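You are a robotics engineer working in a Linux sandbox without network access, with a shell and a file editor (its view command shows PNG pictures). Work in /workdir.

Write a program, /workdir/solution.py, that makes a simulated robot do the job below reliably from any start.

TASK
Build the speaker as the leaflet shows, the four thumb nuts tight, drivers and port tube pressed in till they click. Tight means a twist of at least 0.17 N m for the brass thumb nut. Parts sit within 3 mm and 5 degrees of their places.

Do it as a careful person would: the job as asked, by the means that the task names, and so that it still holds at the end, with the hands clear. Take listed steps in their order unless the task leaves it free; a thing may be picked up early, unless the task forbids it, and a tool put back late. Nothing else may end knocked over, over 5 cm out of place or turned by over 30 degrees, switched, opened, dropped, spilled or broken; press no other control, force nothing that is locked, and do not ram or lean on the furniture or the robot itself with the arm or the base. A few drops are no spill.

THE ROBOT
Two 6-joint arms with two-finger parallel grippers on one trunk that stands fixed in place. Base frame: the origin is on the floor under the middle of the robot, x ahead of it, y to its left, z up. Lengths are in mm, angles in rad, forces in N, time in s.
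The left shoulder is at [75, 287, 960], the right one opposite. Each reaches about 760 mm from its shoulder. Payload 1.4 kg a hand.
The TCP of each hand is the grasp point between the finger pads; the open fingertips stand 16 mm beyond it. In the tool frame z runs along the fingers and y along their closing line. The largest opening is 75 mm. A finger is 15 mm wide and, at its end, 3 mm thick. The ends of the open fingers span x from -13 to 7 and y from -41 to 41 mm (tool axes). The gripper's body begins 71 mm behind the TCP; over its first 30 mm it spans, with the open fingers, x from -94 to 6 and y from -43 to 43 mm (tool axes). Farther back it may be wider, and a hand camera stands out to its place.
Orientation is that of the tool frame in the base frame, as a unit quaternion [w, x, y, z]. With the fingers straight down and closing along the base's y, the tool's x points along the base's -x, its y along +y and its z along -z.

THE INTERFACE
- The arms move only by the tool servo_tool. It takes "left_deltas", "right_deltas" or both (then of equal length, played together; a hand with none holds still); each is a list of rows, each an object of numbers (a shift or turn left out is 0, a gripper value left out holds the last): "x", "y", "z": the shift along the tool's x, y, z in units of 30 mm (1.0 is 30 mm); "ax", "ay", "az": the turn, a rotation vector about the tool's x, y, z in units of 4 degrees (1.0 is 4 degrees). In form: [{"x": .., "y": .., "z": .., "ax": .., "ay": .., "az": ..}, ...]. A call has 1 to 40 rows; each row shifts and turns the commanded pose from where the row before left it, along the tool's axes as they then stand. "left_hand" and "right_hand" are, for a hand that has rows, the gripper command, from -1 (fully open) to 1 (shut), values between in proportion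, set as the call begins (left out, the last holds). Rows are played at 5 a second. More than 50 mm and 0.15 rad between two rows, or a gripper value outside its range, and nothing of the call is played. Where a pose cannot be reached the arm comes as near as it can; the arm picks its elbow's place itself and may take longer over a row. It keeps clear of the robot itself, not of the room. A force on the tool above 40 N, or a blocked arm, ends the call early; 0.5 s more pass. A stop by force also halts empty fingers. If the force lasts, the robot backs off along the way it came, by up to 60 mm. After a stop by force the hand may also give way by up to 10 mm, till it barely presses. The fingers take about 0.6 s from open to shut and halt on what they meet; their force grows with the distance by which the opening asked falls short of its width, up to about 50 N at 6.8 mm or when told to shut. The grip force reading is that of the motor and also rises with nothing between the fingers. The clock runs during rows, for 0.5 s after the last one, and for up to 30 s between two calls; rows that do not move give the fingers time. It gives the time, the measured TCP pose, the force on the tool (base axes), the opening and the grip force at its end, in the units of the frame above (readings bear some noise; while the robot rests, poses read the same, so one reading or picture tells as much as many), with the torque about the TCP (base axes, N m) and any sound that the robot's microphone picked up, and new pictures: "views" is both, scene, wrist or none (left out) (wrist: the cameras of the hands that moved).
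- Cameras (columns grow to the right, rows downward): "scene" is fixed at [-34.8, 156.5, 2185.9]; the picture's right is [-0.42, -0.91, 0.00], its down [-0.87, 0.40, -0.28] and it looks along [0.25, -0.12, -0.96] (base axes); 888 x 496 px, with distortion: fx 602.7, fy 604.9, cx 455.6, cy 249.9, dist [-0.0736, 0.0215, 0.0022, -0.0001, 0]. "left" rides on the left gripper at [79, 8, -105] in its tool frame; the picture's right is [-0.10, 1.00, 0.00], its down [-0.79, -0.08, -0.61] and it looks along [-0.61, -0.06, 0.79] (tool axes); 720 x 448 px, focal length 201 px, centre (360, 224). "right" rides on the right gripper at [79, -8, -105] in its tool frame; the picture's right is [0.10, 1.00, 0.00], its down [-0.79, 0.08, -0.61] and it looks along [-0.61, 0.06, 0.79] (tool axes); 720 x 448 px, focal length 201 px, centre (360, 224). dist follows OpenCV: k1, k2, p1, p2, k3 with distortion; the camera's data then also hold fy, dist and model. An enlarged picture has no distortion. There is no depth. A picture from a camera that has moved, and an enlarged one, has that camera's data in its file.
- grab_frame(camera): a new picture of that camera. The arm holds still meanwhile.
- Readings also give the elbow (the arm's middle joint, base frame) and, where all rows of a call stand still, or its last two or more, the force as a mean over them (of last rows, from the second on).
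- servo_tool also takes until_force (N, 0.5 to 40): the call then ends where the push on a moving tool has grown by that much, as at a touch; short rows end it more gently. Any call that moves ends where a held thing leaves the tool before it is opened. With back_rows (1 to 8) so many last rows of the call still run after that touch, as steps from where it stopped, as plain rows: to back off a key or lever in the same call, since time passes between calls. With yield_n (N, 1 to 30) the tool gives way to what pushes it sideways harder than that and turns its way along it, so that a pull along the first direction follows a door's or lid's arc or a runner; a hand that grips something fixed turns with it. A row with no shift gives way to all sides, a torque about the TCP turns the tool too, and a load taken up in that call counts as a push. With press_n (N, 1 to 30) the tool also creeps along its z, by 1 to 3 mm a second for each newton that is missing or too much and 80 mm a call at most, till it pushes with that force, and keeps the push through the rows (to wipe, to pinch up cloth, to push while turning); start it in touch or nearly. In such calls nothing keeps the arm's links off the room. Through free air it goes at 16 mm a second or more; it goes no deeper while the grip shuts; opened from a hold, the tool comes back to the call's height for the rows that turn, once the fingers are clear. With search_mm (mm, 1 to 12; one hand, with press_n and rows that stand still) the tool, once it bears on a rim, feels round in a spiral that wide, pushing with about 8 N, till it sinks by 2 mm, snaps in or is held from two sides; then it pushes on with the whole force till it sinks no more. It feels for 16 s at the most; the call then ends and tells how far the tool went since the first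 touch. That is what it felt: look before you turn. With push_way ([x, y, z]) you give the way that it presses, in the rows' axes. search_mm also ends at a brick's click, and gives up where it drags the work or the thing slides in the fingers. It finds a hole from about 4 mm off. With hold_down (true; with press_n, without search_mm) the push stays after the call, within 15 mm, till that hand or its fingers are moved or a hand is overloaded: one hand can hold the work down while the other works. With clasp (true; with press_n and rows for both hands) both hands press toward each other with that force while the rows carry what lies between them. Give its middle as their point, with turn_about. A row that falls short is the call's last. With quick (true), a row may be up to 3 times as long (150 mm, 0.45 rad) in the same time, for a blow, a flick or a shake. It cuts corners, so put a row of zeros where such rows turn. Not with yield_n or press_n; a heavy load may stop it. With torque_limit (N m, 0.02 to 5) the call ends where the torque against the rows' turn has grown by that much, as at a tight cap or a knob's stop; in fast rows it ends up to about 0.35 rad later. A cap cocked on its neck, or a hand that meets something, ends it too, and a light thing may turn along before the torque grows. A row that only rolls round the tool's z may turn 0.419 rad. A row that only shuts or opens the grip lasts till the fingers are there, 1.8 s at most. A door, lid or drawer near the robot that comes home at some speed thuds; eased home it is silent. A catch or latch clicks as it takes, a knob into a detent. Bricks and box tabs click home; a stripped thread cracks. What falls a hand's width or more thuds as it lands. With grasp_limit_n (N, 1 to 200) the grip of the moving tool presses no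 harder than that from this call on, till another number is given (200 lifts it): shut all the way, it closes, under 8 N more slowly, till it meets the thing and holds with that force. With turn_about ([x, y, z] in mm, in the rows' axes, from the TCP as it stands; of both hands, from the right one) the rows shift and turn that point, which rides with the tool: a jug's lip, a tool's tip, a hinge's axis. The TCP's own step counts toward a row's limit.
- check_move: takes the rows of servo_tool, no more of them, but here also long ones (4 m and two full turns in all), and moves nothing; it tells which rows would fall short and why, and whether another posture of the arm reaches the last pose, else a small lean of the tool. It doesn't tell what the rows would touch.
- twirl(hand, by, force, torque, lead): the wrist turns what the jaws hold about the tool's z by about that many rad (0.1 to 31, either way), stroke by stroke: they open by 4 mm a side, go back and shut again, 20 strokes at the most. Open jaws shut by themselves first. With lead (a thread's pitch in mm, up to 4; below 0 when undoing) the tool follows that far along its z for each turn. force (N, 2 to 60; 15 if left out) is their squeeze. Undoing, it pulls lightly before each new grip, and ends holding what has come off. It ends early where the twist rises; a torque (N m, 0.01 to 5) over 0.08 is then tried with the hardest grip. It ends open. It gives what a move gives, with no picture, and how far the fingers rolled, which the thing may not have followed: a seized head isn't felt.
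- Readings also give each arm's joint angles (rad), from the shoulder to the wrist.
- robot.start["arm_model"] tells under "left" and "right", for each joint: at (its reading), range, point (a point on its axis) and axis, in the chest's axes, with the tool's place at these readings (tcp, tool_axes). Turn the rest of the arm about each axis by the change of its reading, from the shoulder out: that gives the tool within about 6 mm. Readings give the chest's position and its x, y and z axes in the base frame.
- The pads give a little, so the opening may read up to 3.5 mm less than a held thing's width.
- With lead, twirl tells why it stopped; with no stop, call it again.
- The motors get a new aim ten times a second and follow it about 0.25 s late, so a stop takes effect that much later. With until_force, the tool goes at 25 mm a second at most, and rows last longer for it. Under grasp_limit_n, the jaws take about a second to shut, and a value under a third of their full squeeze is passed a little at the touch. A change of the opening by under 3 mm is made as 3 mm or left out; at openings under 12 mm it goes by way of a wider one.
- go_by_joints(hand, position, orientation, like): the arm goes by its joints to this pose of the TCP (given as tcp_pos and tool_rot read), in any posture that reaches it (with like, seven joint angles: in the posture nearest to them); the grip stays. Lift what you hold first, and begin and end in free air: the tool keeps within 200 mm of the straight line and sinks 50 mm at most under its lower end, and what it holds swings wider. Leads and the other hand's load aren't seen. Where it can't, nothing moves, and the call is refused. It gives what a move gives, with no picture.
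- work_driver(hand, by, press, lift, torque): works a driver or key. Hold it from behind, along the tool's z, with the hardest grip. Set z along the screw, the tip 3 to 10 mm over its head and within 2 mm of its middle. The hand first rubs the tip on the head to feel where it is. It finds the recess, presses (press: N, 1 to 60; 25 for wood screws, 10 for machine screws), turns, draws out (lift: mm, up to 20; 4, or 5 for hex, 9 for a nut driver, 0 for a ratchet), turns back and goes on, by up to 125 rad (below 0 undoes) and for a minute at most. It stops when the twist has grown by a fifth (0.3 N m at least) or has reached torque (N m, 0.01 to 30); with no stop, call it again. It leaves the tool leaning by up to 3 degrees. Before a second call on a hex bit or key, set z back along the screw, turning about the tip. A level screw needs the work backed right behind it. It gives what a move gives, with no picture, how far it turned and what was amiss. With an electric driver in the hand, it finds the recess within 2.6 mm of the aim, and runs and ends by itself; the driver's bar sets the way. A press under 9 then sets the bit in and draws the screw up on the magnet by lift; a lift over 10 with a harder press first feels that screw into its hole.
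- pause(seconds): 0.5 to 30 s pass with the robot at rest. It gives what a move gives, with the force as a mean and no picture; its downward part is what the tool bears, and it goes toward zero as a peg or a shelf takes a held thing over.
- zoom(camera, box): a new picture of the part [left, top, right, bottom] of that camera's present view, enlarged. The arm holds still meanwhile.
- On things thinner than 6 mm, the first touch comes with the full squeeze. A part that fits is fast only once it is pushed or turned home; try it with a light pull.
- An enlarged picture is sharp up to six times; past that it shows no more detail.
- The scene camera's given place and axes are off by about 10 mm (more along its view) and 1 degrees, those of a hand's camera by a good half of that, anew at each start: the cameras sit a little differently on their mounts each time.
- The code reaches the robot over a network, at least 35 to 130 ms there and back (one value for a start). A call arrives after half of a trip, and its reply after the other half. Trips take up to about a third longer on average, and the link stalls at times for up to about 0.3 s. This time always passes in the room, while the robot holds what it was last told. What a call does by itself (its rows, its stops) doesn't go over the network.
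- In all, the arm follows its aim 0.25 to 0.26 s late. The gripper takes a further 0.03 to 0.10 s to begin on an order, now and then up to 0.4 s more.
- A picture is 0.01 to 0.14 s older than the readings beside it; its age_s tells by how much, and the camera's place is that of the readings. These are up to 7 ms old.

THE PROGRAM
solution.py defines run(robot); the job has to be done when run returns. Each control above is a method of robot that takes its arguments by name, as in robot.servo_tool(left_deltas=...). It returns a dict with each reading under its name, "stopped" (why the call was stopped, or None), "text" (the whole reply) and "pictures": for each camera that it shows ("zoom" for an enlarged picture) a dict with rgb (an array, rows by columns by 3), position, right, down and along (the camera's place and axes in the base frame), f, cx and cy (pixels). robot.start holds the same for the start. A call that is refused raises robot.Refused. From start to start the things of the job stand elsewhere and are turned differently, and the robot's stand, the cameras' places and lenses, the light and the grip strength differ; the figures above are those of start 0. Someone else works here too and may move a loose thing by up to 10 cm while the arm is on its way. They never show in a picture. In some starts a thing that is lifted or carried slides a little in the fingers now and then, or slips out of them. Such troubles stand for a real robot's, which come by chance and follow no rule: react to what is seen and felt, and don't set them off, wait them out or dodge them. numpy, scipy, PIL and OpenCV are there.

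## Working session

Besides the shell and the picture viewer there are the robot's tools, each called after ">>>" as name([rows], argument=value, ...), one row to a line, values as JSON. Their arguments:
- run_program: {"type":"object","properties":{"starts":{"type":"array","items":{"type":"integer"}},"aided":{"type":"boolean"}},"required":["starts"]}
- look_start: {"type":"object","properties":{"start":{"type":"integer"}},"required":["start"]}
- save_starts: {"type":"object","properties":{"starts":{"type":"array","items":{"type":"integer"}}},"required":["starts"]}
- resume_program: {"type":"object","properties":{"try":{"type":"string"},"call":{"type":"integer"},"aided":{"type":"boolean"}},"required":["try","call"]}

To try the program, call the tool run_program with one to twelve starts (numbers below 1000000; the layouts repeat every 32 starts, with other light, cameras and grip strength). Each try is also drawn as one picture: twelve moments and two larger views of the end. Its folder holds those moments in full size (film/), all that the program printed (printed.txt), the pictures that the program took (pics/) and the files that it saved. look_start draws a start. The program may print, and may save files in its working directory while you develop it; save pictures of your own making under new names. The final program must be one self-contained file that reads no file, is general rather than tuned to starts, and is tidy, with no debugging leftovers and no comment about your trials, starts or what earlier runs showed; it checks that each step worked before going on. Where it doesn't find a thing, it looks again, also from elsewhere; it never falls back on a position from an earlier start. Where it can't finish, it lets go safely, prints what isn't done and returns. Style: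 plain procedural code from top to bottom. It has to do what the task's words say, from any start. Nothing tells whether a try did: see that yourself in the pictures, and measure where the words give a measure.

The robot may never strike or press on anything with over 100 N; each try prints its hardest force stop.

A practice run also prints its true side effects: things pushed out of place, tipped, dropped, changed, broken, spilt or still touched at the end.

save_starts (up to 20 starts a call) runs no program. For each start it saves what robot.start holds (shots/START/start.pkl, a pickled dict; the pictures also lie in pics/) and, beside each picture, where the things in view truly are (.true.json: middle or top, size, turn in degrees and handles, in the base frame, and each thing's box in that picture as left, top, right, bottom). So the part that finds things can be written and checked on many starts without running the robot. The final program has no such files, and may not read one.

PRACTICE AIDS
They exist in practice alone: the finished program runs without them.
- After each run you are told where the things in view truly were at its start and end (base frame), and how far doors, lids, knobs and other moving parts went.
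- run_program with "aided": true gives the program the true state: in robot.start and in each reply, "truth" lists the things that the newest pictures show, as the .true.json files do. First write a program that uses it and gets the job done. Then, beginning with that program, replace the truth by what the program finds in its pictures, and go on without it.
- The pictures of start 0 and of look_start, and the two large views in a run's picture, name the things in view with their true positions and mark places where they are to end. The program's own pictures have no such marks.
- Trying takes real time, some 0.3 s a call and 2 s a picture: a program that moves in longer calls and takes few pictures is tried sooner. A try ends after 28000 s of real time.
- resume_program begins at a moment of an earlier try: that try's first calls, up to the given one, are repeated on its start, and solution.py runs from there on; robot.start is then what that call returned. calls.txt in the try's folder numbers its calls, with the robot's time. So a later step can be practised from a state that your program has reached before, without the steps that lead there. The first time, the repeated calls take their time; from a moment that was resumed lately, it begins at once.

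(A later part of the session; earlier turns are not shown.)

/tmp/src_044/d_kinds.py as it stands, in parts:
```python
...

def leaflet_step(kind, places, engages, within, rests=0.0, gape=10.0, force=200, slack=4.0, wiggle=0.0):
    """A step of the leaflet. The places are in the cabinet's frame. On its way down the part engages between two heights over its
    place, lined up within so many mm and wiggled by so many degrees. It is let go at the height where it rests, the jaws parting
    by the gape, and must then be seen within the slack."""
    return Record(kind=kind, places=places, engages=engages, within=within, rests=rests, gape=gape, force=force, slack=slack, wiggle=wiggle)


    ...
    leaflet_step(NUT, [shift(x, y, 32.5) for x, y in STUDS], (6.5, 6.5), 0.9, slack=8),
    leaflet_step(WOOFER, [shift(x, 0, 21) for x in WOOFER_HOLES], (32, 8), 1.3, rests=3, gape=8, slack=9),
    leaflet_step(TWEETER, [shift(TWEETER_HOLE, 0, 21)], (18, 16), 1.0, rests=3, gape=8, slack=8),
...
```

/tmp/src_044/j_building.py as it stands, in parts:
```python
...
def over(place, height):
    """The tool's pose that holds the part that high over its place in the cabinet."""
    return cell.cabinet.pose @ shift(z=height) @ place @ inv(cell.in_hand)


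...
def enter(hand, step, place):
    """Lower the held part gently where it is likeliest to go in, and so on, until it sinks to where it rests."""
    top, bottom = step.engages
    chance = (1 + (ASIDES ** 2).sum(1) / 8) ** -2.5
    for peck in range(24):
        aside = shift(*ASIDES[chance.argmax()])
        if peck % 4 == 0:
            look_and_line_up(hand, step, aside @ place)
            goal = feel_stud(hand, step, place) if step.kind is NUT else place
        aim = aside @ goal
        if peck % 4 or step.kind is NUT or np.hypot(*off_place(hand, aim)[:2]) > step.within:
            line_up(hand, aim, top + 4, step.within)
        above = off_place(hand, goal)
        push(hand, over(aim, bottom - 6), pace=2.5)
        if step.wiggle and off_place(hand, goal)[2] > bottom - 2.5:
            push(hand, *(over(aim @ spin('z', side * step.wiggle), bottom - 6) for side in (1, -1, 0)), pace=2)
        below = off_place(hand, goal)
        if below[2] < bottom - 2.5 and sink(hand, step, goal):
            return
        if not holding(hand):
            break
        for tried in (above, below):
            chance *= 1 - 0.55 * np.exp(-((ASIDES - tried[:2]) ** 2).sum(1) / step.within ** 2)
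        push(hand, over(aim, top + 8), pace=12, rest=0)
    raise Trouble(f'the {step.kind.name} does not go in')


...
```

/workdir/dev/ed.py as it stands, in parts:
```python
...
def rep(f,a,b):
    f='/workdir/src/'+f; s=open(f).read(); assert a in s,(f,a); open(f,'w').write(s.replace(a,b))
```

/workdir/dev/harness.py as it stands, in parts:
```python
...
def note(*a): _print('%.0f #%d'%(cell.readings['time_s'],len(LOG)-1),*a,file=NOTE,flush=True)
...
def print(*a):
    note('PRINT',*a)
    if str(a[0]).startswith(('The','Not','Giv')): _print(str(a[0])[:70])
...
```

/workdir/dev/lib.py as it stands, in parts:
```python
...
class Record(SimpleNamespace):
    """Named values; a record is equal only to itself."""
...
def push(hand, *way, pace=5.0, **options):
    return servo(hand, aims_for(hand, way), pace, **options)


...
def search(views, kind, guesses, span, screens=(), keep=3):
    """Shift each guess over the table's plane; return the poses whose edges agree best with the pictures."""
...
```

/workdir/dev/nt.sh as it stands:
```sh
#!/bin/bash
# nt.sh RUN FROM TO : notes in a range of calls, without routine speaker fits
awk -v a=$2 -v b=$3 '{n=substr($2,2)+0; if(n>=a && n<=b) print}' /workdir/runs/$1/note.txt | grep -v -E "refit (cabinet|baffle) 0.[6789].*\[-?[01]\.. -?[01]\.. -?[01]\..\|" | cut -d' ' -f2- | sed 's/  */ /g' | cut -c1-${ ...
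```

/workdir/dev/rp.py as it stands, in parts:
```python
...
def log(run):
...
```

```bash
cd /workdir && dev/nt.sh 044_start157 599 640 130 | sed 's/TRUE.*//' | head -70; cd dev;  cat > t1.py <<'E'
from rp import *
L,E=log('044_start157')
print([e['i'] for e in E if 600<e['i']<740])
E
python3 t1.py
```

```text
#599 refit woofer 0.87 n171 [-6.2 5.2 1.7|0.5 0.6 0.4]
#599 refit woofer 0.87 n170 [-2.1 -1.6 0.1|0.6 2.4 0.3]
#599 refit woofer 0.87 n170 [-1.1 -2.0 0.0|0.1 0.3 0.2]
#599 refit woofer 0.87 n170 [0.0 -0.0 -0.0|0.0 -0.0 0.4]
#599 inspected True (400.5 -327.3 767.7 y-175.1 t0.6) up 1.00 
#599 TAKE woofer (400.7 -327.4 788.2 y-175.1 t0.6) right span 58.0 (400.2 -330.4 796.8 y79.7 t15.0) merit 0.70 final (353.8 114.8 
#602 refit woofer 0.85 n134 [1.3 1.1 -0.1|-1.5 -0.0 -0.3]
#605 taken F [ 0.5 -0.5 -1.3] T [ 0.05 -0.04 0.01] w 56.4 g 58.8 
#608 refit woofer 0.67 n94 [-0.6 1.3 0.6|0.5 0.5 0.1]
#610 off [-0.8 2.3 35.2|0.1 0.1 -0.0] F [ 0. 1. -1.] w 56.4
#611 off [-0.6 0.6 35.3|0.0 0.0 -0.3] F [ 1. 0. -1.] w 56.4
#611 PECK
#612 off [-0.9 -0.4 9.8|-0.0 0.5 -0.1] F [1. 1. 1.] w 56.4
#614 off [-0.5 -1.0 35.5|-0.2 -0.1 0.2] F [ 2. 1. -1.] w 56.4
#614 PECK
#615 off [0.4 -0.7 8.5|-0.2 0.3 -0.1] F [-1. -2. 1.] w 56.4
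#617 off [0.6 -0.4 34.3|0.1 -0.3 -0.1] F [1. 1. 0.] w 56.4
#617 PECK
#618 off [-0.5 0.1 9.5|0.1 0.7 0.0] F [1. 1. 1.] w 56.4
#620 off [-0.6 -0.1 36.7|0.1 0.2 -0.0] F [ 1. 0. -1.] w 56.4
#620 PECK
#621 off [1.2 1.6 5.5|0.1 0.3 0.1] F [-1. -2. -2.] w 56.4
#623 refit woofer 0.79 n110 [-0.0 0.1 -0.2|-0.9 -0.4 -0.1]
#625 off [1.1 -0.6 34.9|0.3 -0.1 0.0] F [1. 1. 0.] w 56.4
#625 PECK
#626 off [0.4 -1.5 9.9|-0.2 0.7 0.0] F [0. 0. 1.] w 56.4
#628 off [-0.4 0.1 40.0|-0.2 0.3 0.2] F [ 1. 0. -1.] w 56.4
#628 PECK
#629 off [-1.7 -1.3 10.5|-0.2 0.5 0.1] F [1. 1. 2.] w 56.4
#631 off [-0.4 -1.2 36.4|-0.2 -0.0 0.1] F [ 1. 1. -2.] w 56.4
#632 off [-0.4 -0.9 36.1|-0.1 0.0 0.1] F [ 1. 0. -0.] w 56.4
#632 PECK
#633 off [0.3 0.4 7.1|-0.3 0.1 0.1] F [-1. -1. -0.] w 56.4
#635 off [1.0 0.9 34.7|0.0 -0.2 -0.1] F [1. 1. 0.] w 56.4
#636 off [0.6 0.6 36.1|-0.0 -0.1 -0.1] F [-0. 1. -1.] w 56.4
#636 PECK
#637 off [-1.7 1.5 10.6|-0.2 0.3 -0.1] F [ 1. -0. 1.] w 56.4
#639 refit woofer 0.78 n109 [-0.0 0.1 -0.4|-1.1 -0.5 -0.3]
[601, 602, 607, 608, 610, 623, 625, 639, 641, 654, 656, 669, 671, 685, 687, 705, 711, 712, 714, 716, 718, 720, 722, 723, 728, 729, 731]
```

```bash
cd /workdir/dev; cat > pk.py <<'E'
import re,glob,sys,numpy as np
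from collections import defaultdict
BOT={'crossover':13,'damping':9.5,'window':66,'baffle':24,'thumb':6.5,'woofer':8,'tweeter':16,'port':42}
R=defaultdict(list); N=defaultdict(list)
for f in sorted(sum((glob.glob(f'/workdir/runs/{r}_*/note.txt') for r in sys.argv[1:]),[])):
    L=open(f).read().split('\n'); kind=None; last=None; cnt=0
    for i,l in enumerate(L):
        m=re.search(r'TAKE (\w+)',l)
        if m:
            if cnt: N[kind].append((cnt,f.split('/')[3],at))
            kind=m.group(1); cnt=0; at=l.split()[1]
        m=re.search(r'off \[(\S+) (\S+) (\S+)\|.*F \[\s*(\S+)\s+(\S+)\s+(\S+)\]',l)
        if m: last=[float(x) for x in m.groups()]
        if 'PECK' in l and last:
            nxt=next((re.search(r'off \[(\S+) (\S+) (\S+)\|.*F \[\s*(\S+)\s+(\S+)\s+(\S+)\]',x) for x in L[i+1:i+3] if ' off ' in x),None)
            if nxt and not any('FELT' in x for x in L[i+1:i+4]):
                b=[float(x) for x in nxt.groups()]; R[kind].append((b[2]-BOT[kind],b[5]-last[5])); cnt+=1
    if cnt: N[kind].append((cnt,f.split('/')[3],at))
for k,v in R.items():
    v=np.array(v); bad=v[v[:,0]>-2.5]
    print(k,len(v),'failed',len(bad),'dF hist(<=0,1,2,3,4,5+)',np.histogram(bad[:,1],[-99,.5,1.5,2.5,3.5,4.5,99])[0],'z hist',np.histogram(v[:,0],[-99,-6,-4,-2.5,-1,1,3,99])[0])
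    c=np.array([n[0] for n in N[k]]); print('    pecks',np.histogram(c,[1,2,3,5,9,17,24,99])[0],sorted(N[k])[::-1][:4])
E
python3 pk.py 038 039 040 041 043 044
```

```text
crossover 50 failed 5 dF hist(<=0,1,2,3,4,5+) [1 0 1 1 0 2] z hist [16 28  1  1  4  0  0]
    pecks [41  3  1  0  0  0  0] [(3, '040_start119', '#137'), (2, '041_start152', '#51'), (2, '040_start120', '#51'), (2, '038_start99', '#52')]
damping 142 failed 35 dF hist(<=0,1,2,3,4,5+) [ 1  1  2  8 13 10] z hist [22 80  5  2 25  8  0]
    pecks [95  6  2  5  0  0  0] [(8, '041_start136', '#90'), (6, '039_start107', '#158'), (5, '041_start139', '#75'), (5, '040_start121', '#74')]
window 202 failed 174 dF hist(<=0,1,2,3,4,5+) [ 0  2 12 24 39 97] z hist [ 10  18   0   0  55   7 112]
    pecks [22  9  4  7  3  1  2] [(24, '041_start147', '#118'), (24, '040_start117', '#151'), (18, '041_start151', '#134'), (16, '039_start114', '#141')]
baffle 78 failed 58 dF hist(<=0,1,2,3,4,5+) [ 3 10 15 18  9  3] z hist [ 2 12  6 23 33  2  0]
    pecks [26 12  4  3  0  0  0] [(6, '039_start106', '#191'), (5, '040_start117', '#309'), (5, '039_start111', '#144'), (3, '041_start143', '#245')]
thumb 669 failed 487 dF hist(<=0,1,2,3,4,5+) [ 11  41  93 129 118  95] z hist [ 58  98  26  17 458   8   4]
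    pecks [72 39 32 18 16  4  2] [(24, '040_start117', '#425'), (24, '038_start98', '#368'), (23, '038_start104', '#247'), (22, '039_start111', '#353')]
woofer 230 failed 138 dF hist(<=0,1,2,3,4,5+) [36 44 32 22  3  1] z hist [ 7 56 25 35 58 47  2]
    pecks [60  8 12  5  3  0  2] [(24, '044_start157', '#599'), (24, '041_start128', '#684'), (12, '040_start118', '#577'), (11, '038_start99', '#513')]
tweeter 49 failed 5 dF hist(<=0,1,2,3,4,5+) [0 3 2 0 0 0] z hist [ 3 31 10  4  1  0  0]
    pecks [42  1  0  1  0  0  0] [(5, '039_start109', '#644'), (2, '040_start124', '#637'), (1, '044_start157', '#775'), (1, '043_start153', '#788')]
port 181 failed 137 dF hist(<=0,1,2,3,4,5+) [ 1  1  5 28 31 71] z hist [ 7 29  7  7 65 57  9]
    pecks [22  7  7  4  4  1  1] [(24, '038_start102', '#736'), (19, '041_start134', '#630'), (14, '038_start102', '#851'), (13, '040_start120', '#711')]
```

```bash
cd /workdir/dev && cat > t1.py <<'E'
from ed import *
rep('d_kinds.py',"def leaflet_step(kind, places, engages, within, rests=0.0, gape=10.0, force=200, slack=4.0, wiggle=0.0):","def leaflet_step(kind, places, engages, within, lead=6.0, wiggle=0.0, rests=0.0, gape=10.0, force=200, slack=4.0):")
rep('d_kinds.py','''    place, lined up within so many mm and wiggled by so many degrees. It is let go at the height where it rests, the jaws parting
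    by the gape, and must then be seen within the slack."""
    return Record(kind=kind, places=places, engages=engages, within=within, rests=rests, gape=gape, force=force, slack=slack, wiggle=wiggle)
''','''    place, lined up within so many mm, led that far beyond and wiggled by so many degrees. It is let go at the height where it
    rests, the jaws parting by the gape, and must then be seen within the slack."""
    return Record(kind=kind, places=places, engages=engages, within=within, lead=lead, wiggle=wiggle, rests=rests, gape=gape, force=force, slack=slack)
''')
rep('d_kinds.py',"(32, 8), 1.3, rests=3","(32, 8), 1.3, lead=13, rests=3")
rep('j_building.py',"push(hand, over(aim, bottom - 6), pace=2.5)","push(hand, over(aim, bottom - step.lead), pace=2.5)")
rep('j_building.py',"step.wiggle), bottom - 6) for","step.wiggle), bottom - step.lead) for")
E
python3 t1.py; cd ..; dev/build.sh dev/x0.py; python3 dev/lint.py; cd dev; python3 pad2.py 041_start151 | grep " C "; cat sumry.py
```

```text
stored only []
max len 166 over 140: 21 lines 1954
import sys,re,glob
for d in sorted(glob.glob(f'/workdir/runs/{sys.argv[1]}*')):
    out=d.split('/')[-1]+':'; cur=None; pecks=0; ev=[]
    for l in open(d+'/note.txt'):
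        w=l.split()
        if len(w)<3: continue
        if w[2]=='TAKE':
            name=l.split('TAKE ')[1].split(' (')[0].split()[-1][:2].upper(); m=re.search(r'(left|right) span [\d.]+ \(.*? t([\d.]+)\)',l)
            out+=' %s%s%s'%(name,m.group(1)[0],'>' if ' stop ' in l else '')
        elif w[2]=='REPLAN': out+='~'
        elif w[2]=='FORGET': out+=' (%s lost %s)'%(w[1],l.split('FORGET ')[1].split(' (')[0].split()[-1][:2].upper())
        elif w[2]=='LOOK': out+=' L' if w[3]=='AGAIN' else 'R'*(int(w[1][1:])>20)
        elif w[2]=='inspected': out+='+' if w[3]=='True' else '-'
        elif w[2]=='CHANGED': out+='C'
        elif w[2]=='PECK': out+='.'
        elif w[2]=='PRINT': out+=' <%s %s>'%(w[1],' '.join(w[3:]).replace('; trying again','').replace('the ','').replace('stopped in row ','r')[:42])
        elif w[2]=='tight': out+=' T' if w[3]=='True' else ' t'
        elif w[2]=='pressed': out+='P' if w[3]=='True' else 'p'
        elif w[2]=='HEARD' and 'snap' not in l: out+=' {%s %s}'%(w[1],' '.join(w[3:]))
    out=re.sub(r' <(#\d+) dropped> \(#\d+ lost ..\) L',r'!\1',re.sub(r' \{#\d+ thud\}','',out)); out=re.sub(r'\.{5,}',lambda m:'.%d'%len(m.group(0)),out)
    print(out[:900],w[0]+'s')
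```

>>> run_program(starts=[160,165,166,168,171,175,179,181,183,184,185,189], aided=true)

```text
start 160: the program ran to its end; ended at 1547 s after 678 calls; force stops 0; side effects: none; picture: runs/045_start160/film.png
truly, at the start (base frame, mm): speaker cabinet middle [454.0, 77.0, 794.0], turned -23.0 degrees; crossover middle [404.0, 330.0, 770.0], turned -93.0 degrees; window brace middle [410.0, 450.0, 782.0], turned -93.0 degrees; damping pad middle [304.0, 425.0, 768.0], turned -1.0 degrees; damping pad middle [333.0, 296.0, 768.0], turned -48.0 degrees; speaker baffle middle [524.0, 359.0, 768.0], turned -93.0 degrees; woofer middle [582.0, -135.0, 768.0], turned 2.0 degrees; woofer middle [354.0, -269.0, 768.0], turned -169.0 degrees; tweeter middle [392.0, -106.0, 761.0], turned -171.0 degrees; port tube middle [560.0, -326.0, 765.0], turned 170.0 degrees; brass thumb nut middle [493.0, -86.0, 755.0], turned 40.0 degrees; brass thumb nut middle [510.0, -184.0, 755.0], turned 102.0 degrees; brass thumb nut middle [384.0, -332.0, 755.0], turned -133.0 degrees; brass thumb nut middle [445.0, -208.0, 755.0], turned -19.0 degrees; cabinet parts board middle [436.0, 363.0, 753.0], turned -93.0 degrees; driver parts board middle [445.0, -212.0, 746.0], turned -90.0 degrees
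truly, at the end (base frame, mm): speaker cabinet middle [302.0, 86.0, 794.0], turned -91.0 degrees; crossover middle [303.0, 123.0, 769.0], turned -91.0 degrees; window brace middle [302.0, 80.0, 789.0], turned 179.0 degrees; damping pad middle [300.0, 28.0, 775.0], turned -92.0 degrees; damping pad middle [303.0, 173.0, 775.0], turned -91.0 degrees; speaker baffle middle [302.0, 77.0, 831.0], turned -91.0 degrees; woofer middle [303.0, 160.0, 826.0], turned 39.0 degrees; woofer middle [301.0, 46.0, 826.0], turned -64.0 degrees; tweeter middle [302.0, 103.0, 833.0], turned -110.0 degrees; port tube middle [299.0, -15.0, 819.0], turned 103.0 degrees; brass thumb nut middle [338.0, -47.0, 844.0], turned 178.0 degrees; brass thumb nut middle [258.0, -45.0, 844.0], turned 5.0 degrees; brass thumb nut middle [344.0, 201.0, 844.0], turned -93.0 degrees; brass thumb nut middle [265.0, 203.0, 844.0], turned -85.0 degrees; cabinet parts board middle [436.0, 363.0, 753.0], turned -93.0 degrees
The speaker is built.
JUDGE []
t 1547 real 1581 from 04:35

start 165: the program ran to its end; ended at 1425 s after 660 calls; force stops 0; side effects: none; picture: runs/045_start165/film.png
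truly, at the start (base frame, mm): speaker cabinet middle [321.0, -102.0, 794.0], turned 97.0 degrees; crossover middle [351.0, 207.0, 767.0], turned -92.0 degrees; window brace middle [373.0, 297.0, 782.0], turned -89.0 degrees; damping pad middle [293.0, 270.0, 768.0], turned 1.0 degrees; damping pad middle [283.0, 188.0, 768.0], turned 174.0 degrees; speaker baffle middle [492.0, 214.0, 768.0], turned -89.0 degrees; woofer middle [578.0, -365.0, 760.0], turned 60.0 degrees; woofer middle [353.0, -510.0, 768.0], turned -126.0 degrees; tweeter middle [359.0, -378.0, 761.0], turned 87.0 degrees; port tube middle [471.0, -530.0, 767.0], turned -67.0 degrees; brass thumb nut middle [271.0, -312.0, 755.0], turned 33.0 degrees; brass thumb nut middle [324.0, -322.0, 755.0], turned -72.0 degrees; brass thumb nut middle [249.0, -356.0, 755.0], turned 98.0 degrees; brass thumb nut middle [214.0, -537.0, 751.0], turned -90.0 degrees; cabinet parts board middle [404.0, 212.0, 753.0], turned -89.0 degrees; driver parts board middle [395.0, -412.0, 746.0], turned -90.0 degrees
truly, at the end (base frame, mm): speaker cabinet middle [308.0, -78.0, 794.0], turned -90.0 degrees; crossover middle [308.0, -41.0, 769.0], turned -90.0 degrees; window brace middle [307.0, -84.0, 789.0], turned 0.0 degrees; damping pad middle [308.0, -136.0, 775.0], turned 90.0 degrees; damping pad middle [309.0, 9.0, 775.0], turned 90.0 degrees; speaker baffle middle [308.0, -87.0, 831.0], turned -90.0 degrees; woofer middle [308.0, -4.0, 826.0], turned 98.0 degrees; woofer middle [308.0, -118.0, 826.0], turned 12.0 degrees; tweeter middle [308.0, -61.0, 833.0], turned -119.0 degrees; port tube middle [308.0, -179.0, 819.0], turned 84.0 degrees; brass thumb nut middle [268.0, 38.0, 844.0], turned 142.0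 degrees; brass thumb nut middle [348.0, -210.0, 844.0], turned -3.0 degrees; brass thumb nut middle [268.0, -210.0, 844.0], turned -122.0 degrees; brass thumb nut middle [348.0, 38.0, 844.0], turned -17.0 degrees; driver parts board middle [395.0, -412.0, 746.0], turned -90.0 degrees; blue plug middle [502.0, 444.0, 747.0], turned -90.0 degrees
The speaker is built.
JUDGE []
t 1424 real 1484 from 04:35

start 166: the program ran to its end; ended at 1438 s after 627 calls; force stops 0; side effects: none; picture: runs/045_start166/film.png
truly, at the start (base frame, mm): speaker cabinet middle [492.0, 19.0, 794.0], turned -91.0 degrees; crossover middle [420.0, 221.0, 764.0], turned -88.0 degrees; window brace middle [402.0, 412.0, 782.0], turned -90.0 degrees; damping pad middle [322.0, 361.0, 768.0], turned -44.0 degrees; damping pad middle [328.0, 297.0, 768.0], turned -90.0 degrees; speaker baffle middle [521.0, 328.0, 768.0], turned -90.0 degrees; woofer middle [629.0, -257.0, 760.0], turned -117.0 degrees; woofer middle [428.0, -316.0, 768.0], turned 98.0 degrees; tweeter middle [380.0, -229.0, 761.0], turned -46.0 degrees; port tube middle [574.0, -438.0, 767.0], turned -96.0 degrees; brass thumb nut middle [602.0, -159.0, 751.0], turned -83.0 degrees; brass thumb nut middle [348.0, -118.0, 747.0], turned -32.0 degrees; brass thumb nut middle [302.0, -325.0, 755.0], turned 150.0 degrees; brass thumb nut middle [498.0, -314.0, 755.0], turned 118.0 degrees; driver parts board middle [447.0, -329.0, 746.0], turned -86.0 degrees; cabinet parts board middle [433.0, 327.0, 753.0], turned -90.0 degrees
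truly, at the end (base frame, mm): speaker cabinet middle [391.0, 15.0, 794.0], turned -72.0 degrees; crossover middle [380.0, 51.0, 769.0], turned -72.0 degrees; window brace middle [393.0, 10.0, 789.0], turned -162.0 degrees; damping pad middle [409.0, -40.0, 775.0], turned -72.0 degrees; damping pad middle [363.0, 98.0, 775.0], turned -73.0 degrees; speaker baffle middle [393.0, 8.0, 831.0], turned -72.0 degrees; woofer middle [402.0, -21.0, 826.0], turned -78.0 degrees; woofer middle [368.0, 87.0, 826.0], turned 111.0 degrees; tweeter middle [385.0, 33.0, 833.0], turned -28.0 degrees; port tube middle [421.0, -79.0, 819.0], turned -33.0 degrees; brass thumb nut middle [394.0, 138.0, 844.0], turned 71.0 degrees; brass thumb nut middle [469.0, -98.0, 844.0], turned -12.0 degrees; brass thumb nut middle [318.0, 114.0, 844.0], turned 59.0 degrees; brass thumb nut middle [392.0, -123.0, 844.0], turned 151.0 degrees; cabinet parts board middle [433.0, 327.0, 753.0], turned -90.0 degrees; driver parts board middle [447.0, -329.0, 746.0], turned -86.0 degrees
The speaker is built.
JUDGE ['woofer [-2.4 -0.7  1. ] y0 t0', 'tweeter [-2.  -0.1  1. ] y0 t0']
t 1438 real 1504 from 04:36

start 168: the program ran to its end; ended at 1693 s after 795 calls; force stops 0; side effects: none; picture: runs/045_start168/film.png
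truly, at the start (base frame, mm): speaker cabinet middle [493.0, 88.0, 794.0], turned -173.0 degrees; crossover middle [431.0, 221.0, 761.0], turned 14.0 degrees; window brace middle [448.0, 471.0, 782.0], turned -86.0 degrees; damping pad middle [368.0, 488.0, 768.0], turned -114.0 degrees; damping pad middle [362.0, 349.0, 768.0], turned 96.0 degrees; speaker baffle middle [572.0, 395.0, 768.0], turned -86.0 degrees; woofer middle [585.0, -146.0, 768.0], turned 38.0 degrees; woofer middle [510.0, -253.0, 768.0], turned 30.0 degrees; tweeter middle [390.0, -69.0, 753.0], turned -114.0 degrees; port tube middle [484.0, -355.0, 765.0], turned -119.0 degrees; brass thumb nut middle [527.0, -71.0, 747.0], turned 173.0 degrees; brass thumb nut middle [481.0, -170.0, 755.0], turned 56.0 degrees; brass thumb nut middle [652.0, -296.0, 755.0], turned 51.0 degrees; brass thumb nut middle [591.0, -251.0, 755.0], turned 175.0 degrees; cabinet parts board middle [484.0, 389.0, 753.0], turned -86.0 degrees; driver parts board middle [506.0, -262.0, 746.0], turned -90.0 degrees
truly, at the end (base frame, mm): speaker cabinet middle [466.0, 99.0, 794.0], turned -121.0 degrees; crossover middle [485.0, 131.0, 769.0], turned -121.0 degrees; window brace middle [463.0, 94.0, 789.0], turned 149.0 degrees; damping pad middle [438.0, 49.0, 775.0], turned -121.0 degrees; damping pad middle [510.0, 172.0, 775.0], turned 59.0 degrees; speaker baffle middle [462.0, 93.0, 831.0], turned -121.0 degrees; woofer middle [505.0, 164.0, 826.0], turned 81.0 degrees; woofer middle [446.0, 66.0, 826.0], turned 90.0 degrees; tweeter middle [476.0, 115.0, 833.0], turned 108.0 degrees; port tube middle [415.0, 14.0, 819.0], turned 21.0 degrees; brass thumb nut middle [432.0, -34.0, 844.0], turned 153.0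 degrees; brass thumb nut middle [492.0, 219.0, 844.0], turned 149.0 degrees; brass thumb nut middle [560.0, 178.0, 844.0], turned 41.0 degrees; brass thumb nut middle [363.0, 7.0, 844.0], turned -178.0 degrees; cabinet parts board middle [484.0, 389.0, 753.0], turned -86.0 degrees
The speaker is built.
JUDGE []
t 1692 real 1764 from 04:35

start 171: the program ran to its end; ended at 1292 s after 566 calls; force stops 0; side effects: none; picture: runs/045_start171/film.png
truly, at the start (base frame, mm): speaker cabinet middle [507.0, 21.0, 794.0], turned 160.0 degrees; crossover middle [518.0, 280.0, 770.0], turned 157.0 degrees; window brace middle [511.0, 409.0, 782.0], turned -91.0 degrees; damping pad middle [434.0, 371.0, 768.0], turned -15.0 degrees; damping pad middle [428.0, 296.0, 768.0], turned -144.0 degrees; speaker baffle middle [627.0, 321.0, 768.0], turned -91.0 degrees; woofer middle [635.0, -182.0, 768.0], turned -90.0 degrees; woofer middle [578.0, -363.0, 768.0], turned 76.0 degrees; tweeter middle [478.0, -152.0, 761.0], turned 172.0 degrees; port tube middle [430.0, -344.0, 765.0], turned 49.0 degrees; brass thumb nut middle [473.0, -221.0, 755.0], turned -38.0 degrees; brass thumb nut middle [415.0, -209.0, 755.0], turned 155.0 degrees; brass thumb nut middle [376.0, -410.0, 747.0], turned 77.0 degrees; brass thumb nut middle [655.0, -371.0, 755.0], turned -55.0 degrees; driver parts board middle [545.0, -262.0, 746.0], turned -90.0 degrees; cabinet parts board middle [539.0, 323.0, 753.0], turned -91.0 degrees
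truly, at the end (base frame, mm): speaker cabinet middle [418.0, 35.0, 794.0], turned -90.0 degrees; window brace middle [418.0, 29.0, 789.0], turned 180.0 degrees; damping pad middle [418.0, -23.0, 775.0], turned -90.0 degrees; damping pad middle [417.0, 121.0, 775.0], turned 90.0 degrees; speaker baffle middle [418.0, 27.0, 831.0], turned -90.0 degrees; woofer middle [418.0, 110.0, 826.0], turned -42.0 degrees; woofer middle [418.0, -4.0, 826.0], turned 145.0 degrees; tweeter middle [418.0, 53.0, 833.0], turned 175.0 degrees; port tube middle [418.0, -65.0, 819.0], turned 171.0 degrees; brass thumb nut middle [378.0, 151.0, 844.0], turned -43.0 degrees; brass thumb nut middle [457.0, -97.0, 844.0], turned 106.0 degrees; brass thumb nut middle [377.0, -97.0, 844.0], turned -167.0 degrees; brass thumb nut middle [458.0, 151.0, 844.0], turned -19.0 degrees
The speaker is built.
JUDGE []
t 1292 real 1366 from 04:36

start 175: the program ran to its end; ended at 1866 s after 832 calls; force stops 0; side effects: none; picture: runs/045_start175/film.png
truly, at the start (base frame, mm): speaker cabinet middle [581.0, 53.0, 794.0], turned -89.0 degrees; crossover middle [476.0, 261.0, 765.0], turned -141.0 degrees; window brace middle [454.0, 460.0, 782.0], turned -86.0 degrees; damping pad middle [365.0, 445.0, 768.0], turned 124.0 degrees; damping pad middle [389.0, 374.0, 768.0], turned -106.0 degrees; speaker baffle middle [577.0, 383.0, 768.0], turned -86.0 degrees; woofer middle [585.0, -155.0, 768.0], turned -27.0 degrees; woofer middle [502.0, -363.0, 768.0], turned -23.0 degrees; tweeter middle [499.0, -161.0, 761.0], turned 128.0 degrees; port tube middle [604.0, -304.0, 765.0], turned 144.0 degrees; brass thumb nut middle [415.0, -224.0, 755.0], turned 103.0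 degrees; brass thumb nut middle [398.0, -62.0, 747.0], turned 36.0 degrees; brass thumb nut middle [314.0, -290.0, 751.0], turned -88.0 degrees; brass thumb nut middle [325.0, -242.0, 750.0], turned -16.0 degrees; cabinet parts board middle [490.0, 377.0, 753.0], turned -86.0 degrees; driver parts board middle [495.0, -262.0, 746.0], turned -90.0 degrees
truly, at the end (base frame, mm): speaker cabinet middle [440.0, 104.0, 794.0], turned -135.0 degrees; window brace middle [436.0, 100.0, 789.0], turned 135.0 degrees; damping pad middle [397.0, 65.0, 775.0], turned 45.0 degrees; damping pad middle [501.0, 164.0, 775.0], turned -135.0 degrees; speaker baffle middle [434.0, 98.0, 831.0], turned -135.0 degrees; woofer middle [493.0, 157.0, 826.0], turned 74.0 degrees; woofer middle [412.0, 77.0, 826.0], turned 59.0 degrees; tweeter middle [452.0, 117.0, 833.0], turned 98.0 degrees; port tube middle [368.0, 34.0, 819.0], turned -43.0 degrees; brass thumb nut middle [495.0, 214.0, 844.0], turned -168.0 degrees; brass thumb nut middle [374.0, -17.0, 844.0], turned -11.0 degrees; brass thumb nut middle [551.0, 157.0, 844.0], turned 124.0 degrees; brass thumb nut middle [318.0, 40.0, 844.0], turned 101.0 degrees; cabinet parts board middle [490.0, 377.0, 753.0], turned -86.0 degrees
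The speaker is built.
JUDGE ['damping pad [-0.  -2.8 -0.1] y0 t0']
t 1865 real 1873 from 04:35

start 179: the program ran to its end; ended at 1371 s after 634 calls; force stops 0; side effects: none; picture: runs/045_start179/film.png
truly, at the start (base frame, mm): speaker cabinet middle [479.0, 52.0, 794.0], turned 164.0 degrees; crossover middle [405.0, 228.0, 763.0], turned 48.0 degrees; window brace middle [465.0, 467.0, 782.0], turned -90.0 degrees; damping pad middle [381.0, 467.0, 768.0], turned 96.0 degrees; damping pad middle [397.0, 393.0, 768.0], turned -172.0 degrees; speaker baffle middle [583.0, 382.0, 768.0], turned -90.0 degrees; woofer middle [624.0, -101.0, 760.0], turned 176.0 degrees; woofer middle [535.0, -348.0, 768.0], turned 67.0 degrees; tweeter middle [670.0, -192.0, 753.0], turned 30.0 degrees; port tube middle [476.0, -237.0, 765.0], turned 167.0 degrees; brass thumb nut middle [573.0, -226.0, 755.0], turned 124.0 degrees; brass thumb nut middle [469.0, -181.0, 755.0], turned 66.0 degrees; brass thumb nut middle [639.0, -361.0, 755.0], turned -172.0 degrees; brass thumb nut middle [456.0, -313.0, 755.0], turned -115.0 degrees; cabinet parts board middle [495.0, 382.0, 753.0], turned -90.0 degrees; driver parts board middle [495.0, -262.0, 746.0], turned -90.0 degrees
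truly, at the end (base frame, mm): speaker cabinet middle [356.0, 40.0, 794.0], turned -92.0 degrees; crossover middle [358.0, 76.0, 769.0], turned -92.0 degrees; window brace middle [357.0, 34.0, 789.0], turned 179.0 degrees; damping pad middle [353.0, -19.0, 775.0], turned 88.0 degrees; damping pad middle [359.0, 125.0, 775.0], turned 88.0 degrees; speaker baffle middle [357.0, 32.0, 831.0], turned -92.0 degrees; woofer middle [359.0, 115.0, 826.0], turned 108.0 degrees; woofer middle [356.0, 1.0, 826.0], turned 106.0 degrees; tweeter middle [357.0, 58.0, 833.0], turned 120.0 degrees; port tube middle [354.0, -60.0, 819.0], turned 176.0 degrees; brass thumb nut middle [320.0, 157.0, 844.0], turned 121.0 degrees; brass thumb nut middle [392.0, -93.0, 844.0], turned -26.0 degrees; brass thumb nut middle [400.0, 155.0, 844.0], turned -139.0 degrees; brass thumb nut middle [312.0, -91.0, 844.0], turned -146.0 degrees; cabinet parts board middle [495.0, 382.0, 753.0], turned -90.0 degrees
The speaker is built.
JUDGE []
t 1371 real 1442 from 04:36

start 181: the program ran to its end; ended at 1425 s after 680 calls; force stops 0; side effects: none; picture: runs/045_start181/film.png
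truly, at the start (base frame, mm): speaker cabinet middle [370.0, -79.0, 794.0], turned -178.0 degrees; crossover middle [355.0, 94.0, 767.0], turned -108.0 degrees; window brace middle [356.0, 248.0, 782.0], turned -92.0 degrees; damping pad middle [275.0, 226.0, 768.0], turned -2.0 degrees; damping pad middle [278.0, 92.0, 768.0], turned 149.0 degrees; speaker baffle middle [471.0, 158.0, 768.0], turned -92.0 degrees; woofer middle [522.0, -359.0, 768.0], turned 44.0 degrees; woofer middle [325.0, -494.0, 768.0], turned 160.0 degrees; tweeter middle [512.0, -216.0, 753.0], turned -57.0 degrees; port tube middle [377.0, -400.0, 765.0], turned -14.0 degrees; brass thumb nut middle [300.0, -286.0, 755.0], turned 7.0 degrees; brass thumb nut middle [364.0, -220.0, 747.0], turned 44.0 degrees; brass thumb nut middle [518.0, -465.0, 755.0], turned -95.0 degrees; brass thumb nut middle [248.0, -297.0, 755.0], turned -41.0 degrees; driver parts board middle [395.0, -412.0, 746.0], turned -90.0 degrees; cabinet parts board middle [383.0, 162.0, 753.0], turned -92.0 degrees
truly, at the end (base frame, mm): speaker cabinet middle [394.0, -76.0, 794.0], turned -179.0 degrees; crossover middle [431.0, -75.0, 769.0], turned -179.0 degrees; window brace middle [388.0, -76.0, 789.0], turned -89.0 degrees; damping pad middle [337.0, -76.0, 775.0], turned 1.0 degrees; damping pad middle [479.0, -75.0, 775.0], turned -178.0 degrees; speaker baffle middle [385.0, -76.0, 831.0], turned -179.0 degrees; woofer middle [468.0, -75.0, 826.0], turned 71.0 degrees; woofer middle [354.0, -77.0, 826.0], turned -60.0 degrees; tweeter middle [411.0, -76.0, 833.0], turned -56.0 degrees; port tube middle [293.0, -78.0, 819.0], turned -36.0 degrees; brass thumb nut middle [509.0, -34.0, 844.0], turned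 -136.0 degrees; brass thumb nut middle [263.0, -119.0, 844.0], turned 41.0 degrees; brass thumb nut middle [511.0, -114.0, 844.0], turned -106.0 degrees; brass thumb nut middle [261.0, -39.0, 844.0], turned -67.0 degrees; driver parts board middle [395.0, -412.0, 746.0], turned -90.0 degrees; blue plug middle [502.0, 444.0, 747.0], turned -90.0 degrees
The speaker is built.
JUDGE []
t 1425 real 1552 from 04:35

start 183: the program ran to its end; ended at 1630 s after 760 calls; force stops 0; side effects: none; picture: runs/045_start183/film.png
truly, at the start (base frame, mm): speaker cabinet middle [470.0, -86.0, 794.0], turned -93.0 degrees; crossover middle [404.0, 159.0, 768.0], turned -59.0 degrees; window brace middle [407.0, 310.0, 782.0], turned -89.0 degrees; damping pad middle [326.0, 266.0, 768.0], turned 84.0 degrees; damping pad middle [330.0, 164.0, 768.0], turned 1.0 degrees; speaker baffle middle [527.0, 227.0, 768.0], turned -89.0 degrees; woofer middle [337.0, -202.0, 760.0], turned 39.0 degrees; woofer middle [445.0, -522.0, 768.0], turned -9.0 degrees; tweeter middle [435.0, -296.0, 761.0], turned -130.0 degrees; port tube middle [569.0, -520.0, 765.0], turned -78.0 degrees; brass thumb nut middle [628.0, -332.0, 747.0], turned 40.0 degrees; brass thumb nut middle [507.0, -313.0, 755.0], turned -31.0 degrees; brass thumb nut middle [273.0, -427.0, 750.0], turned 22.0 degrees; brass thumb nut middle [417.0, -398.0, 755.0], turned -172.0 degrees; cabinet parts board middle [439.0, 226.0, 753.0], turned -89.0 degrees; driver parts board middle [443.0, -412.0, 746.0], turned -90.0 degrees
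truly, at the end (base frame, mm): speaker cabinet middle [407.0, -68.0, 794.0], turned -74.0 degrees; crossover middle [397.0, -33.0, 769.0], turned -74.0 degrees; window brace middle [408.0, -75.0, 789.0], turned 16.0 degrees; damping pad middle [423.0, -125.0, 775.0], turned -74.0 degrees; damping pad middle [385.0, 14.0, 775.0], turned -74.0 degrees; speaker baffle middle [410.0, -77.0, 831.0], turned -74.0 degrees; woofer middle [387.0, 3.0, 826.0], turned 71.0 degrees; woofer middle [418.0, -106.0, 826.0], turned 75.0 degrees; tweeter middle [403.0, -52.0, 833.0], turned -36.0 degrees; port tube middle [435.0, -165.0, 819.0], turned -45.0 degrees; brass thumb nut middle [405.0, -206.0, 844.0], turned 44.0 degrees; brass thumb nut middle [482.0, -184.0, 844.0], turned -124.0 degrees; brass thumb nut middle [414.0, 54.0, 844.0], turned 145.0 degrees; brass thumb nut middle [337.0, 32.0, 844.0], turned -89.0 degrees; driver parts board middle [443.0, -412.0, 746.0], turned -90.0 degrees; cabinet parts board middle [439.0, 226.0, 753.0], turned -89.0 degrees
The speaker is built.
JUDGE []
t 1630 real 1739 from 04:36

start 184: the program ran to its end; ended at 1366 s after 603 calls; force stops 0; side effects: none; picture: runs/045_start184/film.png
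truly, at the start (base frame, mm): speaker cabinet middle [538.0, -33.0, 794.0], turned -174.0 degrees; crossover middle [526.0, 158.0, 766.0], turned -2.0 degrees; window brace middle [515.0, 317.0, 782.0], turned -90.0 degrees; damping pad middle [444.0, 337.0, 768.0], turned -127.0 degrees; damping pad middle [445.0, 204.0, 768.0], turned -39.0 degrees; speaker baffle middle [633.0, 232.0, 768.0], turned -90.0 degrees; woofer middle [581.0, -198.0, 760.0], turned 107.0 degrees; woofer middle [653.0, -491.0, 768.0], turned 127.0 degrees; tweeter middle [451.0, -245.0, 753.0], turned 88.0 degrees; port tube middle [560.0, -424.0, 765.0], turned -11.0 degrees; brass thumb nut middle [511.0, -256.0, 747.0], turned -176.0 degrees; brass thumb nut middle [534.0, -357.0, 755.0], turned 62.0 degrees; brass thumb nut middle [486.0, -538.0, 755.0], turned -168.0 degrees; brass thumb nut middle [610.0, -409.0, 755.0], turned -123.0 degrees; cabinet parts board middle [545.0, 232.0, 753.0], turned -90.0 degrees; driver parts board middle [552.0, -434.0, 746.0], turned -91.0 degrees
truly, at the end (base frame, mm): speaker cabinet middle [417.0, -59.0, 794.0], turned -92.0 degrees; crossover middle [418.0, -22.0, 769.0], turned -92.0 degrees; window brace middle [418.0, -65.0, 789.0], turned -1.0 degrees; damping pad middle [416.0, -117.0, 775.0], turned -92.0 degrees; damping pad middle [420.0, 27.0, 775.0], turned -91.0 degrees; speaker baffle middle [417.0, -67.0, 831.0], turned -92.0 degrees; woofer middle [419.0, 16.0, 826.0], turned 131.0 degrees; woofer middle [416.0, -98.0, 826.0], turned 122.0 degrees; tweeter middle [418.0, -41.0, 833.0], turned -139.0 degrees; port tube middle [414.0, -159.0, 819.0], turned -4.0 degrees; brass thumb nut middle [453.0, -192.0, 844.0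], turned 153.0 degrees; brass thumb nut middle [381.0, 58.0, 844.0], turned 14.0 degrees; brass thumb nut middle [460.0, 56.0, 844.0], turned -155.0 degrees; brass thumb nut middle [373.0, -190.0, 844.0], turned 164.0 degrees
The speaker is built.
JUDGE []
t 1366 real 1429 from 04:35

start 185: the program ran to its end; ended at 2275 s after 944 calls; force stops 0; side effects: none; picture: runs/045_start185/film.png
truly, at the start (base frame, mm): speaker cabinet middle [492.0, -15.0, 794.0], turned -96.0 degrees; crossover middle [515.0, 215.0, 766.0], turned 121.0 degrees; window brace middle [515.0, 383.0, 782.0], turned -91.0 degrees; damping pad middle [427.0, 396.0, 768.0], turned 104.0 degrees; damping pad middle [448.0, 243.0, 768.0], turned -1.0 degrees; speaker baffle middle [632.0, 296.0, 768.0], turned -91.0 degrees; woofer middle [635.0, -282.0, 768.0], turned -90.0 degrees; woofer middle [572.0, -420.0, 768.0], turned -177.0 degrees; tweeter middle [483.0, -307.0, 761.0], turned 176.0 degrees; port tube middle [508.0, -415.0, 765.0], turned 10.0 degrees; brass thumb nut middle [719.0, -288.0, 747.0], turned 17.0 degrees; brass thumb nut middle [709.0, -175.0, 747.0], turned 24.0 degrees; brass thumb nut middle [404.0, -324.0, 755.0], turned -1.0 degrees; brass thumb nut middle [414.0, -398.0, 755.0], turned -64.0 degrees; cabinet parts board middle [544.0, 297.0, 753.0], turned -91.0 degrees; driver parts board middle [545.0, -362.0, 746.0], turned -90.0 degrees
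truly, at the end (base frame, mm): speaker cabinet middle [403.0, 14.0, 794.0], turned -91.0 degrees; crossover middle [403.0, 51.0, 769.0], turned -91.0 degrees; window brace middle [403.0, 8.0, 789.0], turned 180.0 degrees; damping pad middle [403.0, -45.0, 775.0], turned 90.0 degrees; damping pad middle [403.0, 101.0, 775.0], turned 89.0 degrees; speaker baffle middle [403.0, 6.0, 831.0], turned -90.0 degrees; woofer middle [404.0, 89.0, 826.0], turned -30.0 degrees; woofer middle [403.0, -25.0, 826.0], turned -113.0 degrees; tweeter middle [403.0, 32.0, 833.0], turned -118.0 degrees; port tube middle [402.0, -86.0, 819.0], turned 90.0 degrees; brass thumb nut middle [445.0, 130.0, 844.0], turned 43.0 degrees; brass thumb nut middle [362.0, -118.0, 844.0], turned 34.0 degrees; brass thumb nut middle [442.0, -118.0, 844.0], turned -3.0 degrees; brass thumb nut middle [365.0, 130.0, 844.0], turned 43.0 degrees
The speaker is built.
JUDGE []
t 2274 real 2127 from 04:35

start 189: the program ran to its end; ended at 1497 s after 698 calls; force stops 0; side effects: none; picture: runs/045_start189/film.png
truly, at the start (base frame, mm): speaker cabinet middle [470.0, 117.0, 794.0], turned 86.0 degrees; crossover middle [357.0, 308.0, 766.0], turned 92.0 degrees; window brace middle [357.0, 529.0, 782.0], turned -91.0 degrees; damping pad middle [271.0, 538.0, 768.0], turned 135.0 degrees; damping pad middle [273.0, 339.0, 768.0], turned 0.0 degrees; speaker baffle middle [473.0, 443.0, 768.0], turned -91.0 degrees; woofer middle [338.0, -18.0, 760.0], turned 136.0 degrees; woofer middle [414.0, -314.0, 768.0], turned -74.0 degrees; tweeter middle [359.0, -157.0, 761.0], turned 136.0 degrees; port tube middle [506.0, -180.0, 765.0], turned 151.0 degrees; brass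 thumb nut middle [480.0, -51.0, 751.0], turned 178.0 degrees; brass thumb nut middle [419.0, -128.0, 755.0], turned -122.0 degrees; brass thumb nut middle [252.0, -188.0, 755.0], turned 152.0 degrees; brass thumb nut middle [330.0, -319.0, 755.0], turned -78.0 degrees; driver parts board middle [395.0, -212.0, 746.0], turned -90.0 degrees; cabinet parts board middle [386.0, 444.0, 753.0], turned -91.0 degrees
truly, at the end (base frame, mm): speaker cabinet middle [429.0, 150.0, 794.0], turned -118.0 degrees; crossover middle [446.0, 183.0, 769.0], turned -118.0 degrees; window brace middle [426.0, 145.0, 789.0], turned 152.0 degrees; damping pad middle [402.0, 101.0, 775.0], turned 62.0 degrees; damping pad middle [471.0, 227.0, 775.0], turned -118.0 degrees; speaker baffle middle [425.0, 143.0, 831.0], turned -118.0 degrees; woofer middle [464.0, 216.0, 826.0], turned -131.0 degrees; woofer middle [411.0, 115.0, 826.0], turned -52.0 degrees; tweeter middle [437.0, 166.0, 833.0], turned -48.0 degrees; port tube middle [382.0, 61.0, 819.0], turned 99.0 degrees; brass thumb nut middle [518.0, 234.0, 844.0], turned -43.0 degrees; brass thumb nut middle [402.0, 15.0, 844.0], turned 55.0 degrees; brass thumb nut middle [448.0, 272.0, 844.0], turned -174.0 degrees; brass thumb nut middle [332.0, 52.0, 844.0], turned 0.0 degrees; cabinet parts board middle [385.0, 444.0, 753.0], turned -91.0 degrees; driver parts board middle [395.0, -212.0, 746.0], turned -90.0 degrees
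The speaker is built.
JUDGE ['damping pad [-2.1 -0.8 -0.1] y0 t0']
t 1497 real 1615 from 04:35
```

```bash
cd /workdir && cp -r src /tmp/src_045; python3 dev/sumry.py 045 | cut -c1-520; cd dev; cat pad2.py; python3 pad2.py 045_start175
```

```text
045_start160: CAl <#42 r6 (left hand): held thing left tool; comm> L CAl CRl. PAl. PAl. <#129 damping pad is off its place> L PAl. BRl. BAl. NUr.. NUr> NUl.. NUr.7 NUr> NUl~ NUl (#331 lost NU)~C+ NUl.. T T T T WOr.P WOr.P TWr..P TUr> TUr> TUr.P <#677 The speaker is built.> 1547s
045_start165: CAr CRl. PAl. <#93 damping pad is off its place> L PAl. PAl. BRl.... BAl.6 NUr.. NUr.... NUr.. NUr> NUr.9 T T T T WOr.P WOr.P TWr.P TUr> TUr.P <#659 The speaker is built.> 1425s
045_start166: CAl CRl. PAl. PAl. BRl. BAl. NUl> NUr.. NUr.... NUr.. NUr> NUr> NUl.10 T T T T WOr.P WOr.P TWr.P TUr> TUr.P <#626 The speaker is built.> 1438s
045_start168: CAl CRl> CRl. PAl. PAl. BRl.10 BAl. NUr.. NUr> NUl.12 NUr... NUr> NUl.. T T T t T WOr> WOl.P WOr.P TWl.P TUr> TUl> TUl.6P <#794 The speaker is built.> 1692s
045_start171: CAr CRl. PAl. PAl. BRl. BAl. NUr.. NUr.8 NUr.. NUr.. T T T T WOr.P WOr.P TWr.P TUr> TUr.P <#565 The speaker is built.> 1292s
045_start175: CAl CRl. PAl. PAl. BRl. BAl.. NUr.. NUr> NUl.5 NUr.. NUr> NUr> NUl.23 T T T T WOr> WOl.P WOr.P TWr> (#661 lost TW) <#661 tweeter is not where it was> LC-R+ TWr>+ TWl.P TUr> TUr> TUl.7P <#831 The speaker is built.> 1866s
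045_start179: CAr CRl. PAl. <#94 damping pad is off its place> L PAl. PAl. BRl.. BAl. NUr.... NUr.. NUr.. NUr... T T T T WOr> WOl.P WOr.P TWr> TWr..P TUr> TUr> TUr.P <#633 The speaker is built.> 1371s
045_start181: CAr CRr (#53 lost CR)~C+ CRr. PAr. PAl. BRl.. BAl. NUr.5 NUr.17 NUr.... NUr.5 T T T T WOr.P WOr.P TWr.P TUr> TUr...P <#679 The speaker is built.> 1425s
045_start183: CAr CRl. PAl.. <#96 damping pad is off its place> L PAr~ PAl.. PAl> PAr. BRl.11 BAl.. NUr.. NUr.. NUr.7 NUr~ NUr> NUl.9 T T T T WOr.P WOr.P TWr.P TUr> TUr.12P <#759 The speaker is built.> 1630s
045_start184: CAr CRl (#54 lost CR)~C+ CRl. PAl. PAl. BRl.. BAl.. NUr.5 NUr... NUr> NUr.. NUr.. T T T T WOr.P WOr> WOr.P TWr.P TUr> TUr.P <#602 The speaker is built.> 1366s
045_start185: CAr CRl.. PAl. PAl. BRl... BAl. NUr... NUr... NUr> <#235 something is in way at thumb nut> L NUr> NUr.. NUr> (#283 lost NU) <#283 thumb nut is not where it was> LC+ NUr> <#301 thumb nut was missed> (#301 lost NU) LC+ (#315 lost NU) <#315 no way was found to bring a thumb nut to i> LC+ (#328 lost NU) <#328 no way was found to bring a thumb nut to i> LC+ (#341 lost NU) <#341 no way was found to bring a thumb nut to i> LC+ (#354 lost NU) <#354 no way was found to bring a thumb nut to i> LC+ (#367 lost NU
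045_start189: CAl CRl. PAl. PAl. <#112 damping pad is off its place> L PAl. BRl. BAl. NUr.. NUl.5 NUr.. NUr> NUl> NUl.13 T T T T WOl.P WOr.P TWl.P TUr> TUl> TUl.8P <#697 The speaker is built.> 1497s
from rp import *
import sys,re,os
out=[]
for R in sys.argv[1:]:
  for d in sorted(glob.glob(f'/workdir/runs/{R}*')):
    run=os.path.basename(d); L,E=log(run)
    N=open(d+'/note.txt').read().split('\n')
    cps=[(int(re.search(r'#(\d+)',l).group(1)),l) for l in N if 'CHECKPOINT fill' in l]
    b=[i for i,l in cps if 'brace' in l]; f=[i for i,l in cps if 'baffle' in l]; p=[i for i,l in cps if 'pad' in l]
    if not b or not f or not L[-1]['r'].get('truth'): continue
    T=L[-1]['r']['truth']; cab=[t for t in T if t['name']=='speaker cabinet'][0]
    # average truth over all the moments after both pads are placed
    tru={0:set(),1:set()}
    for e in L[b[0]:]:
        T=e['r'].get('truth') or []; cab=[t for t in T if t['name']=='speaker cabinet']
        if not cab: continue
        cab=cab[0]; a=np.radians(cab['yaw']); Rm=np.array([[np.cos(a),np.sin(a)],[-np.sin(a),np.cos(a)]])
        for t in T:
            if t['name'].endswith('damping pad'):
                q=Rm@(np.array(t['centre'][:2])-cab['centre'][:2])-(8,0); k=int(q[0]>-20); tru[k].add(tuple(np.round(q-([-94,50][k],0),1)))
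    tru={k:np.mean(list(v),0) for k,v in tru.items()}
    # confirm calls
    conf={}
    for l in N:
        m=re.search(r'#(\d+)\s+refit damping pad',l)
        if m and int(m.group(1))<=b[0]:
            i=int(m.group(1)); thaw(L[i]['world'])
            if cell.held is None:
                for t in parts(PAD):
                    if t.place is None:
                        q=(inv(cell.cabinet.pose)@t.pose)[:3,3]
                        if abs(q[1])<0.01 and abs(q[2]+50)<0.01: conf[int(q[0]>-20)]=i
    for k,i in conf.items():
        for e in E:
            if e['i']<i or e['i']>f[0] or e['kw']['camera']=='scene': continue
            v=replay(run,e['i'])
            if v.f<250: continue
            pads=[t for t in parts(PAD) if abs((inv(cell.cabinet.pose)@t.pose)[0,3]-[-94,50][k])<0.1 and t is not cell.held]
            if not pads: continue
            t=pads[0]; place=inv(cell.cabinet.pose)@t.pose
            if not in_sight(v,to_pixels(v,t.pose[:3,3]+(0,0,20))): continue
            if e['i']>i:
                c=refit([v],cell.cabinet,3,[3,3,1.5,.4,.4,1.5])
                if c.share<0.5 or c.count<100: continue
                put_speaker(c.pose); t.pose=cell.cabinet.pose@place
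            s=refit([v],t,3,[3,3,.3,.3,.3,3])
            if s.share<0.45: continue
            q=(inv(cell.cabinet.pose)@s.pose)[:3,3]-place[:3,3]; eye=apply(inv(t.pose),v.pose[:3,3]); eye=apply(inv(cell.cabinet.pose),v.pose[:3,3])-place[:3,3]
            out.append((run,k,e['i']==i,*q[:2],*tru[k],s.share,s.count,*eye,v.f))
            print(run,k,e['i'],'C' if e['i']==i else ' ',np.round(q[:2],1),np.round(tru[k],1),'%.2f %d'%(s.share,s.count),np.round(eye),'f%d'%v.f,flush=True)
pickle.dump(out,open('/tmp/pad2.pkl','wb'))
```

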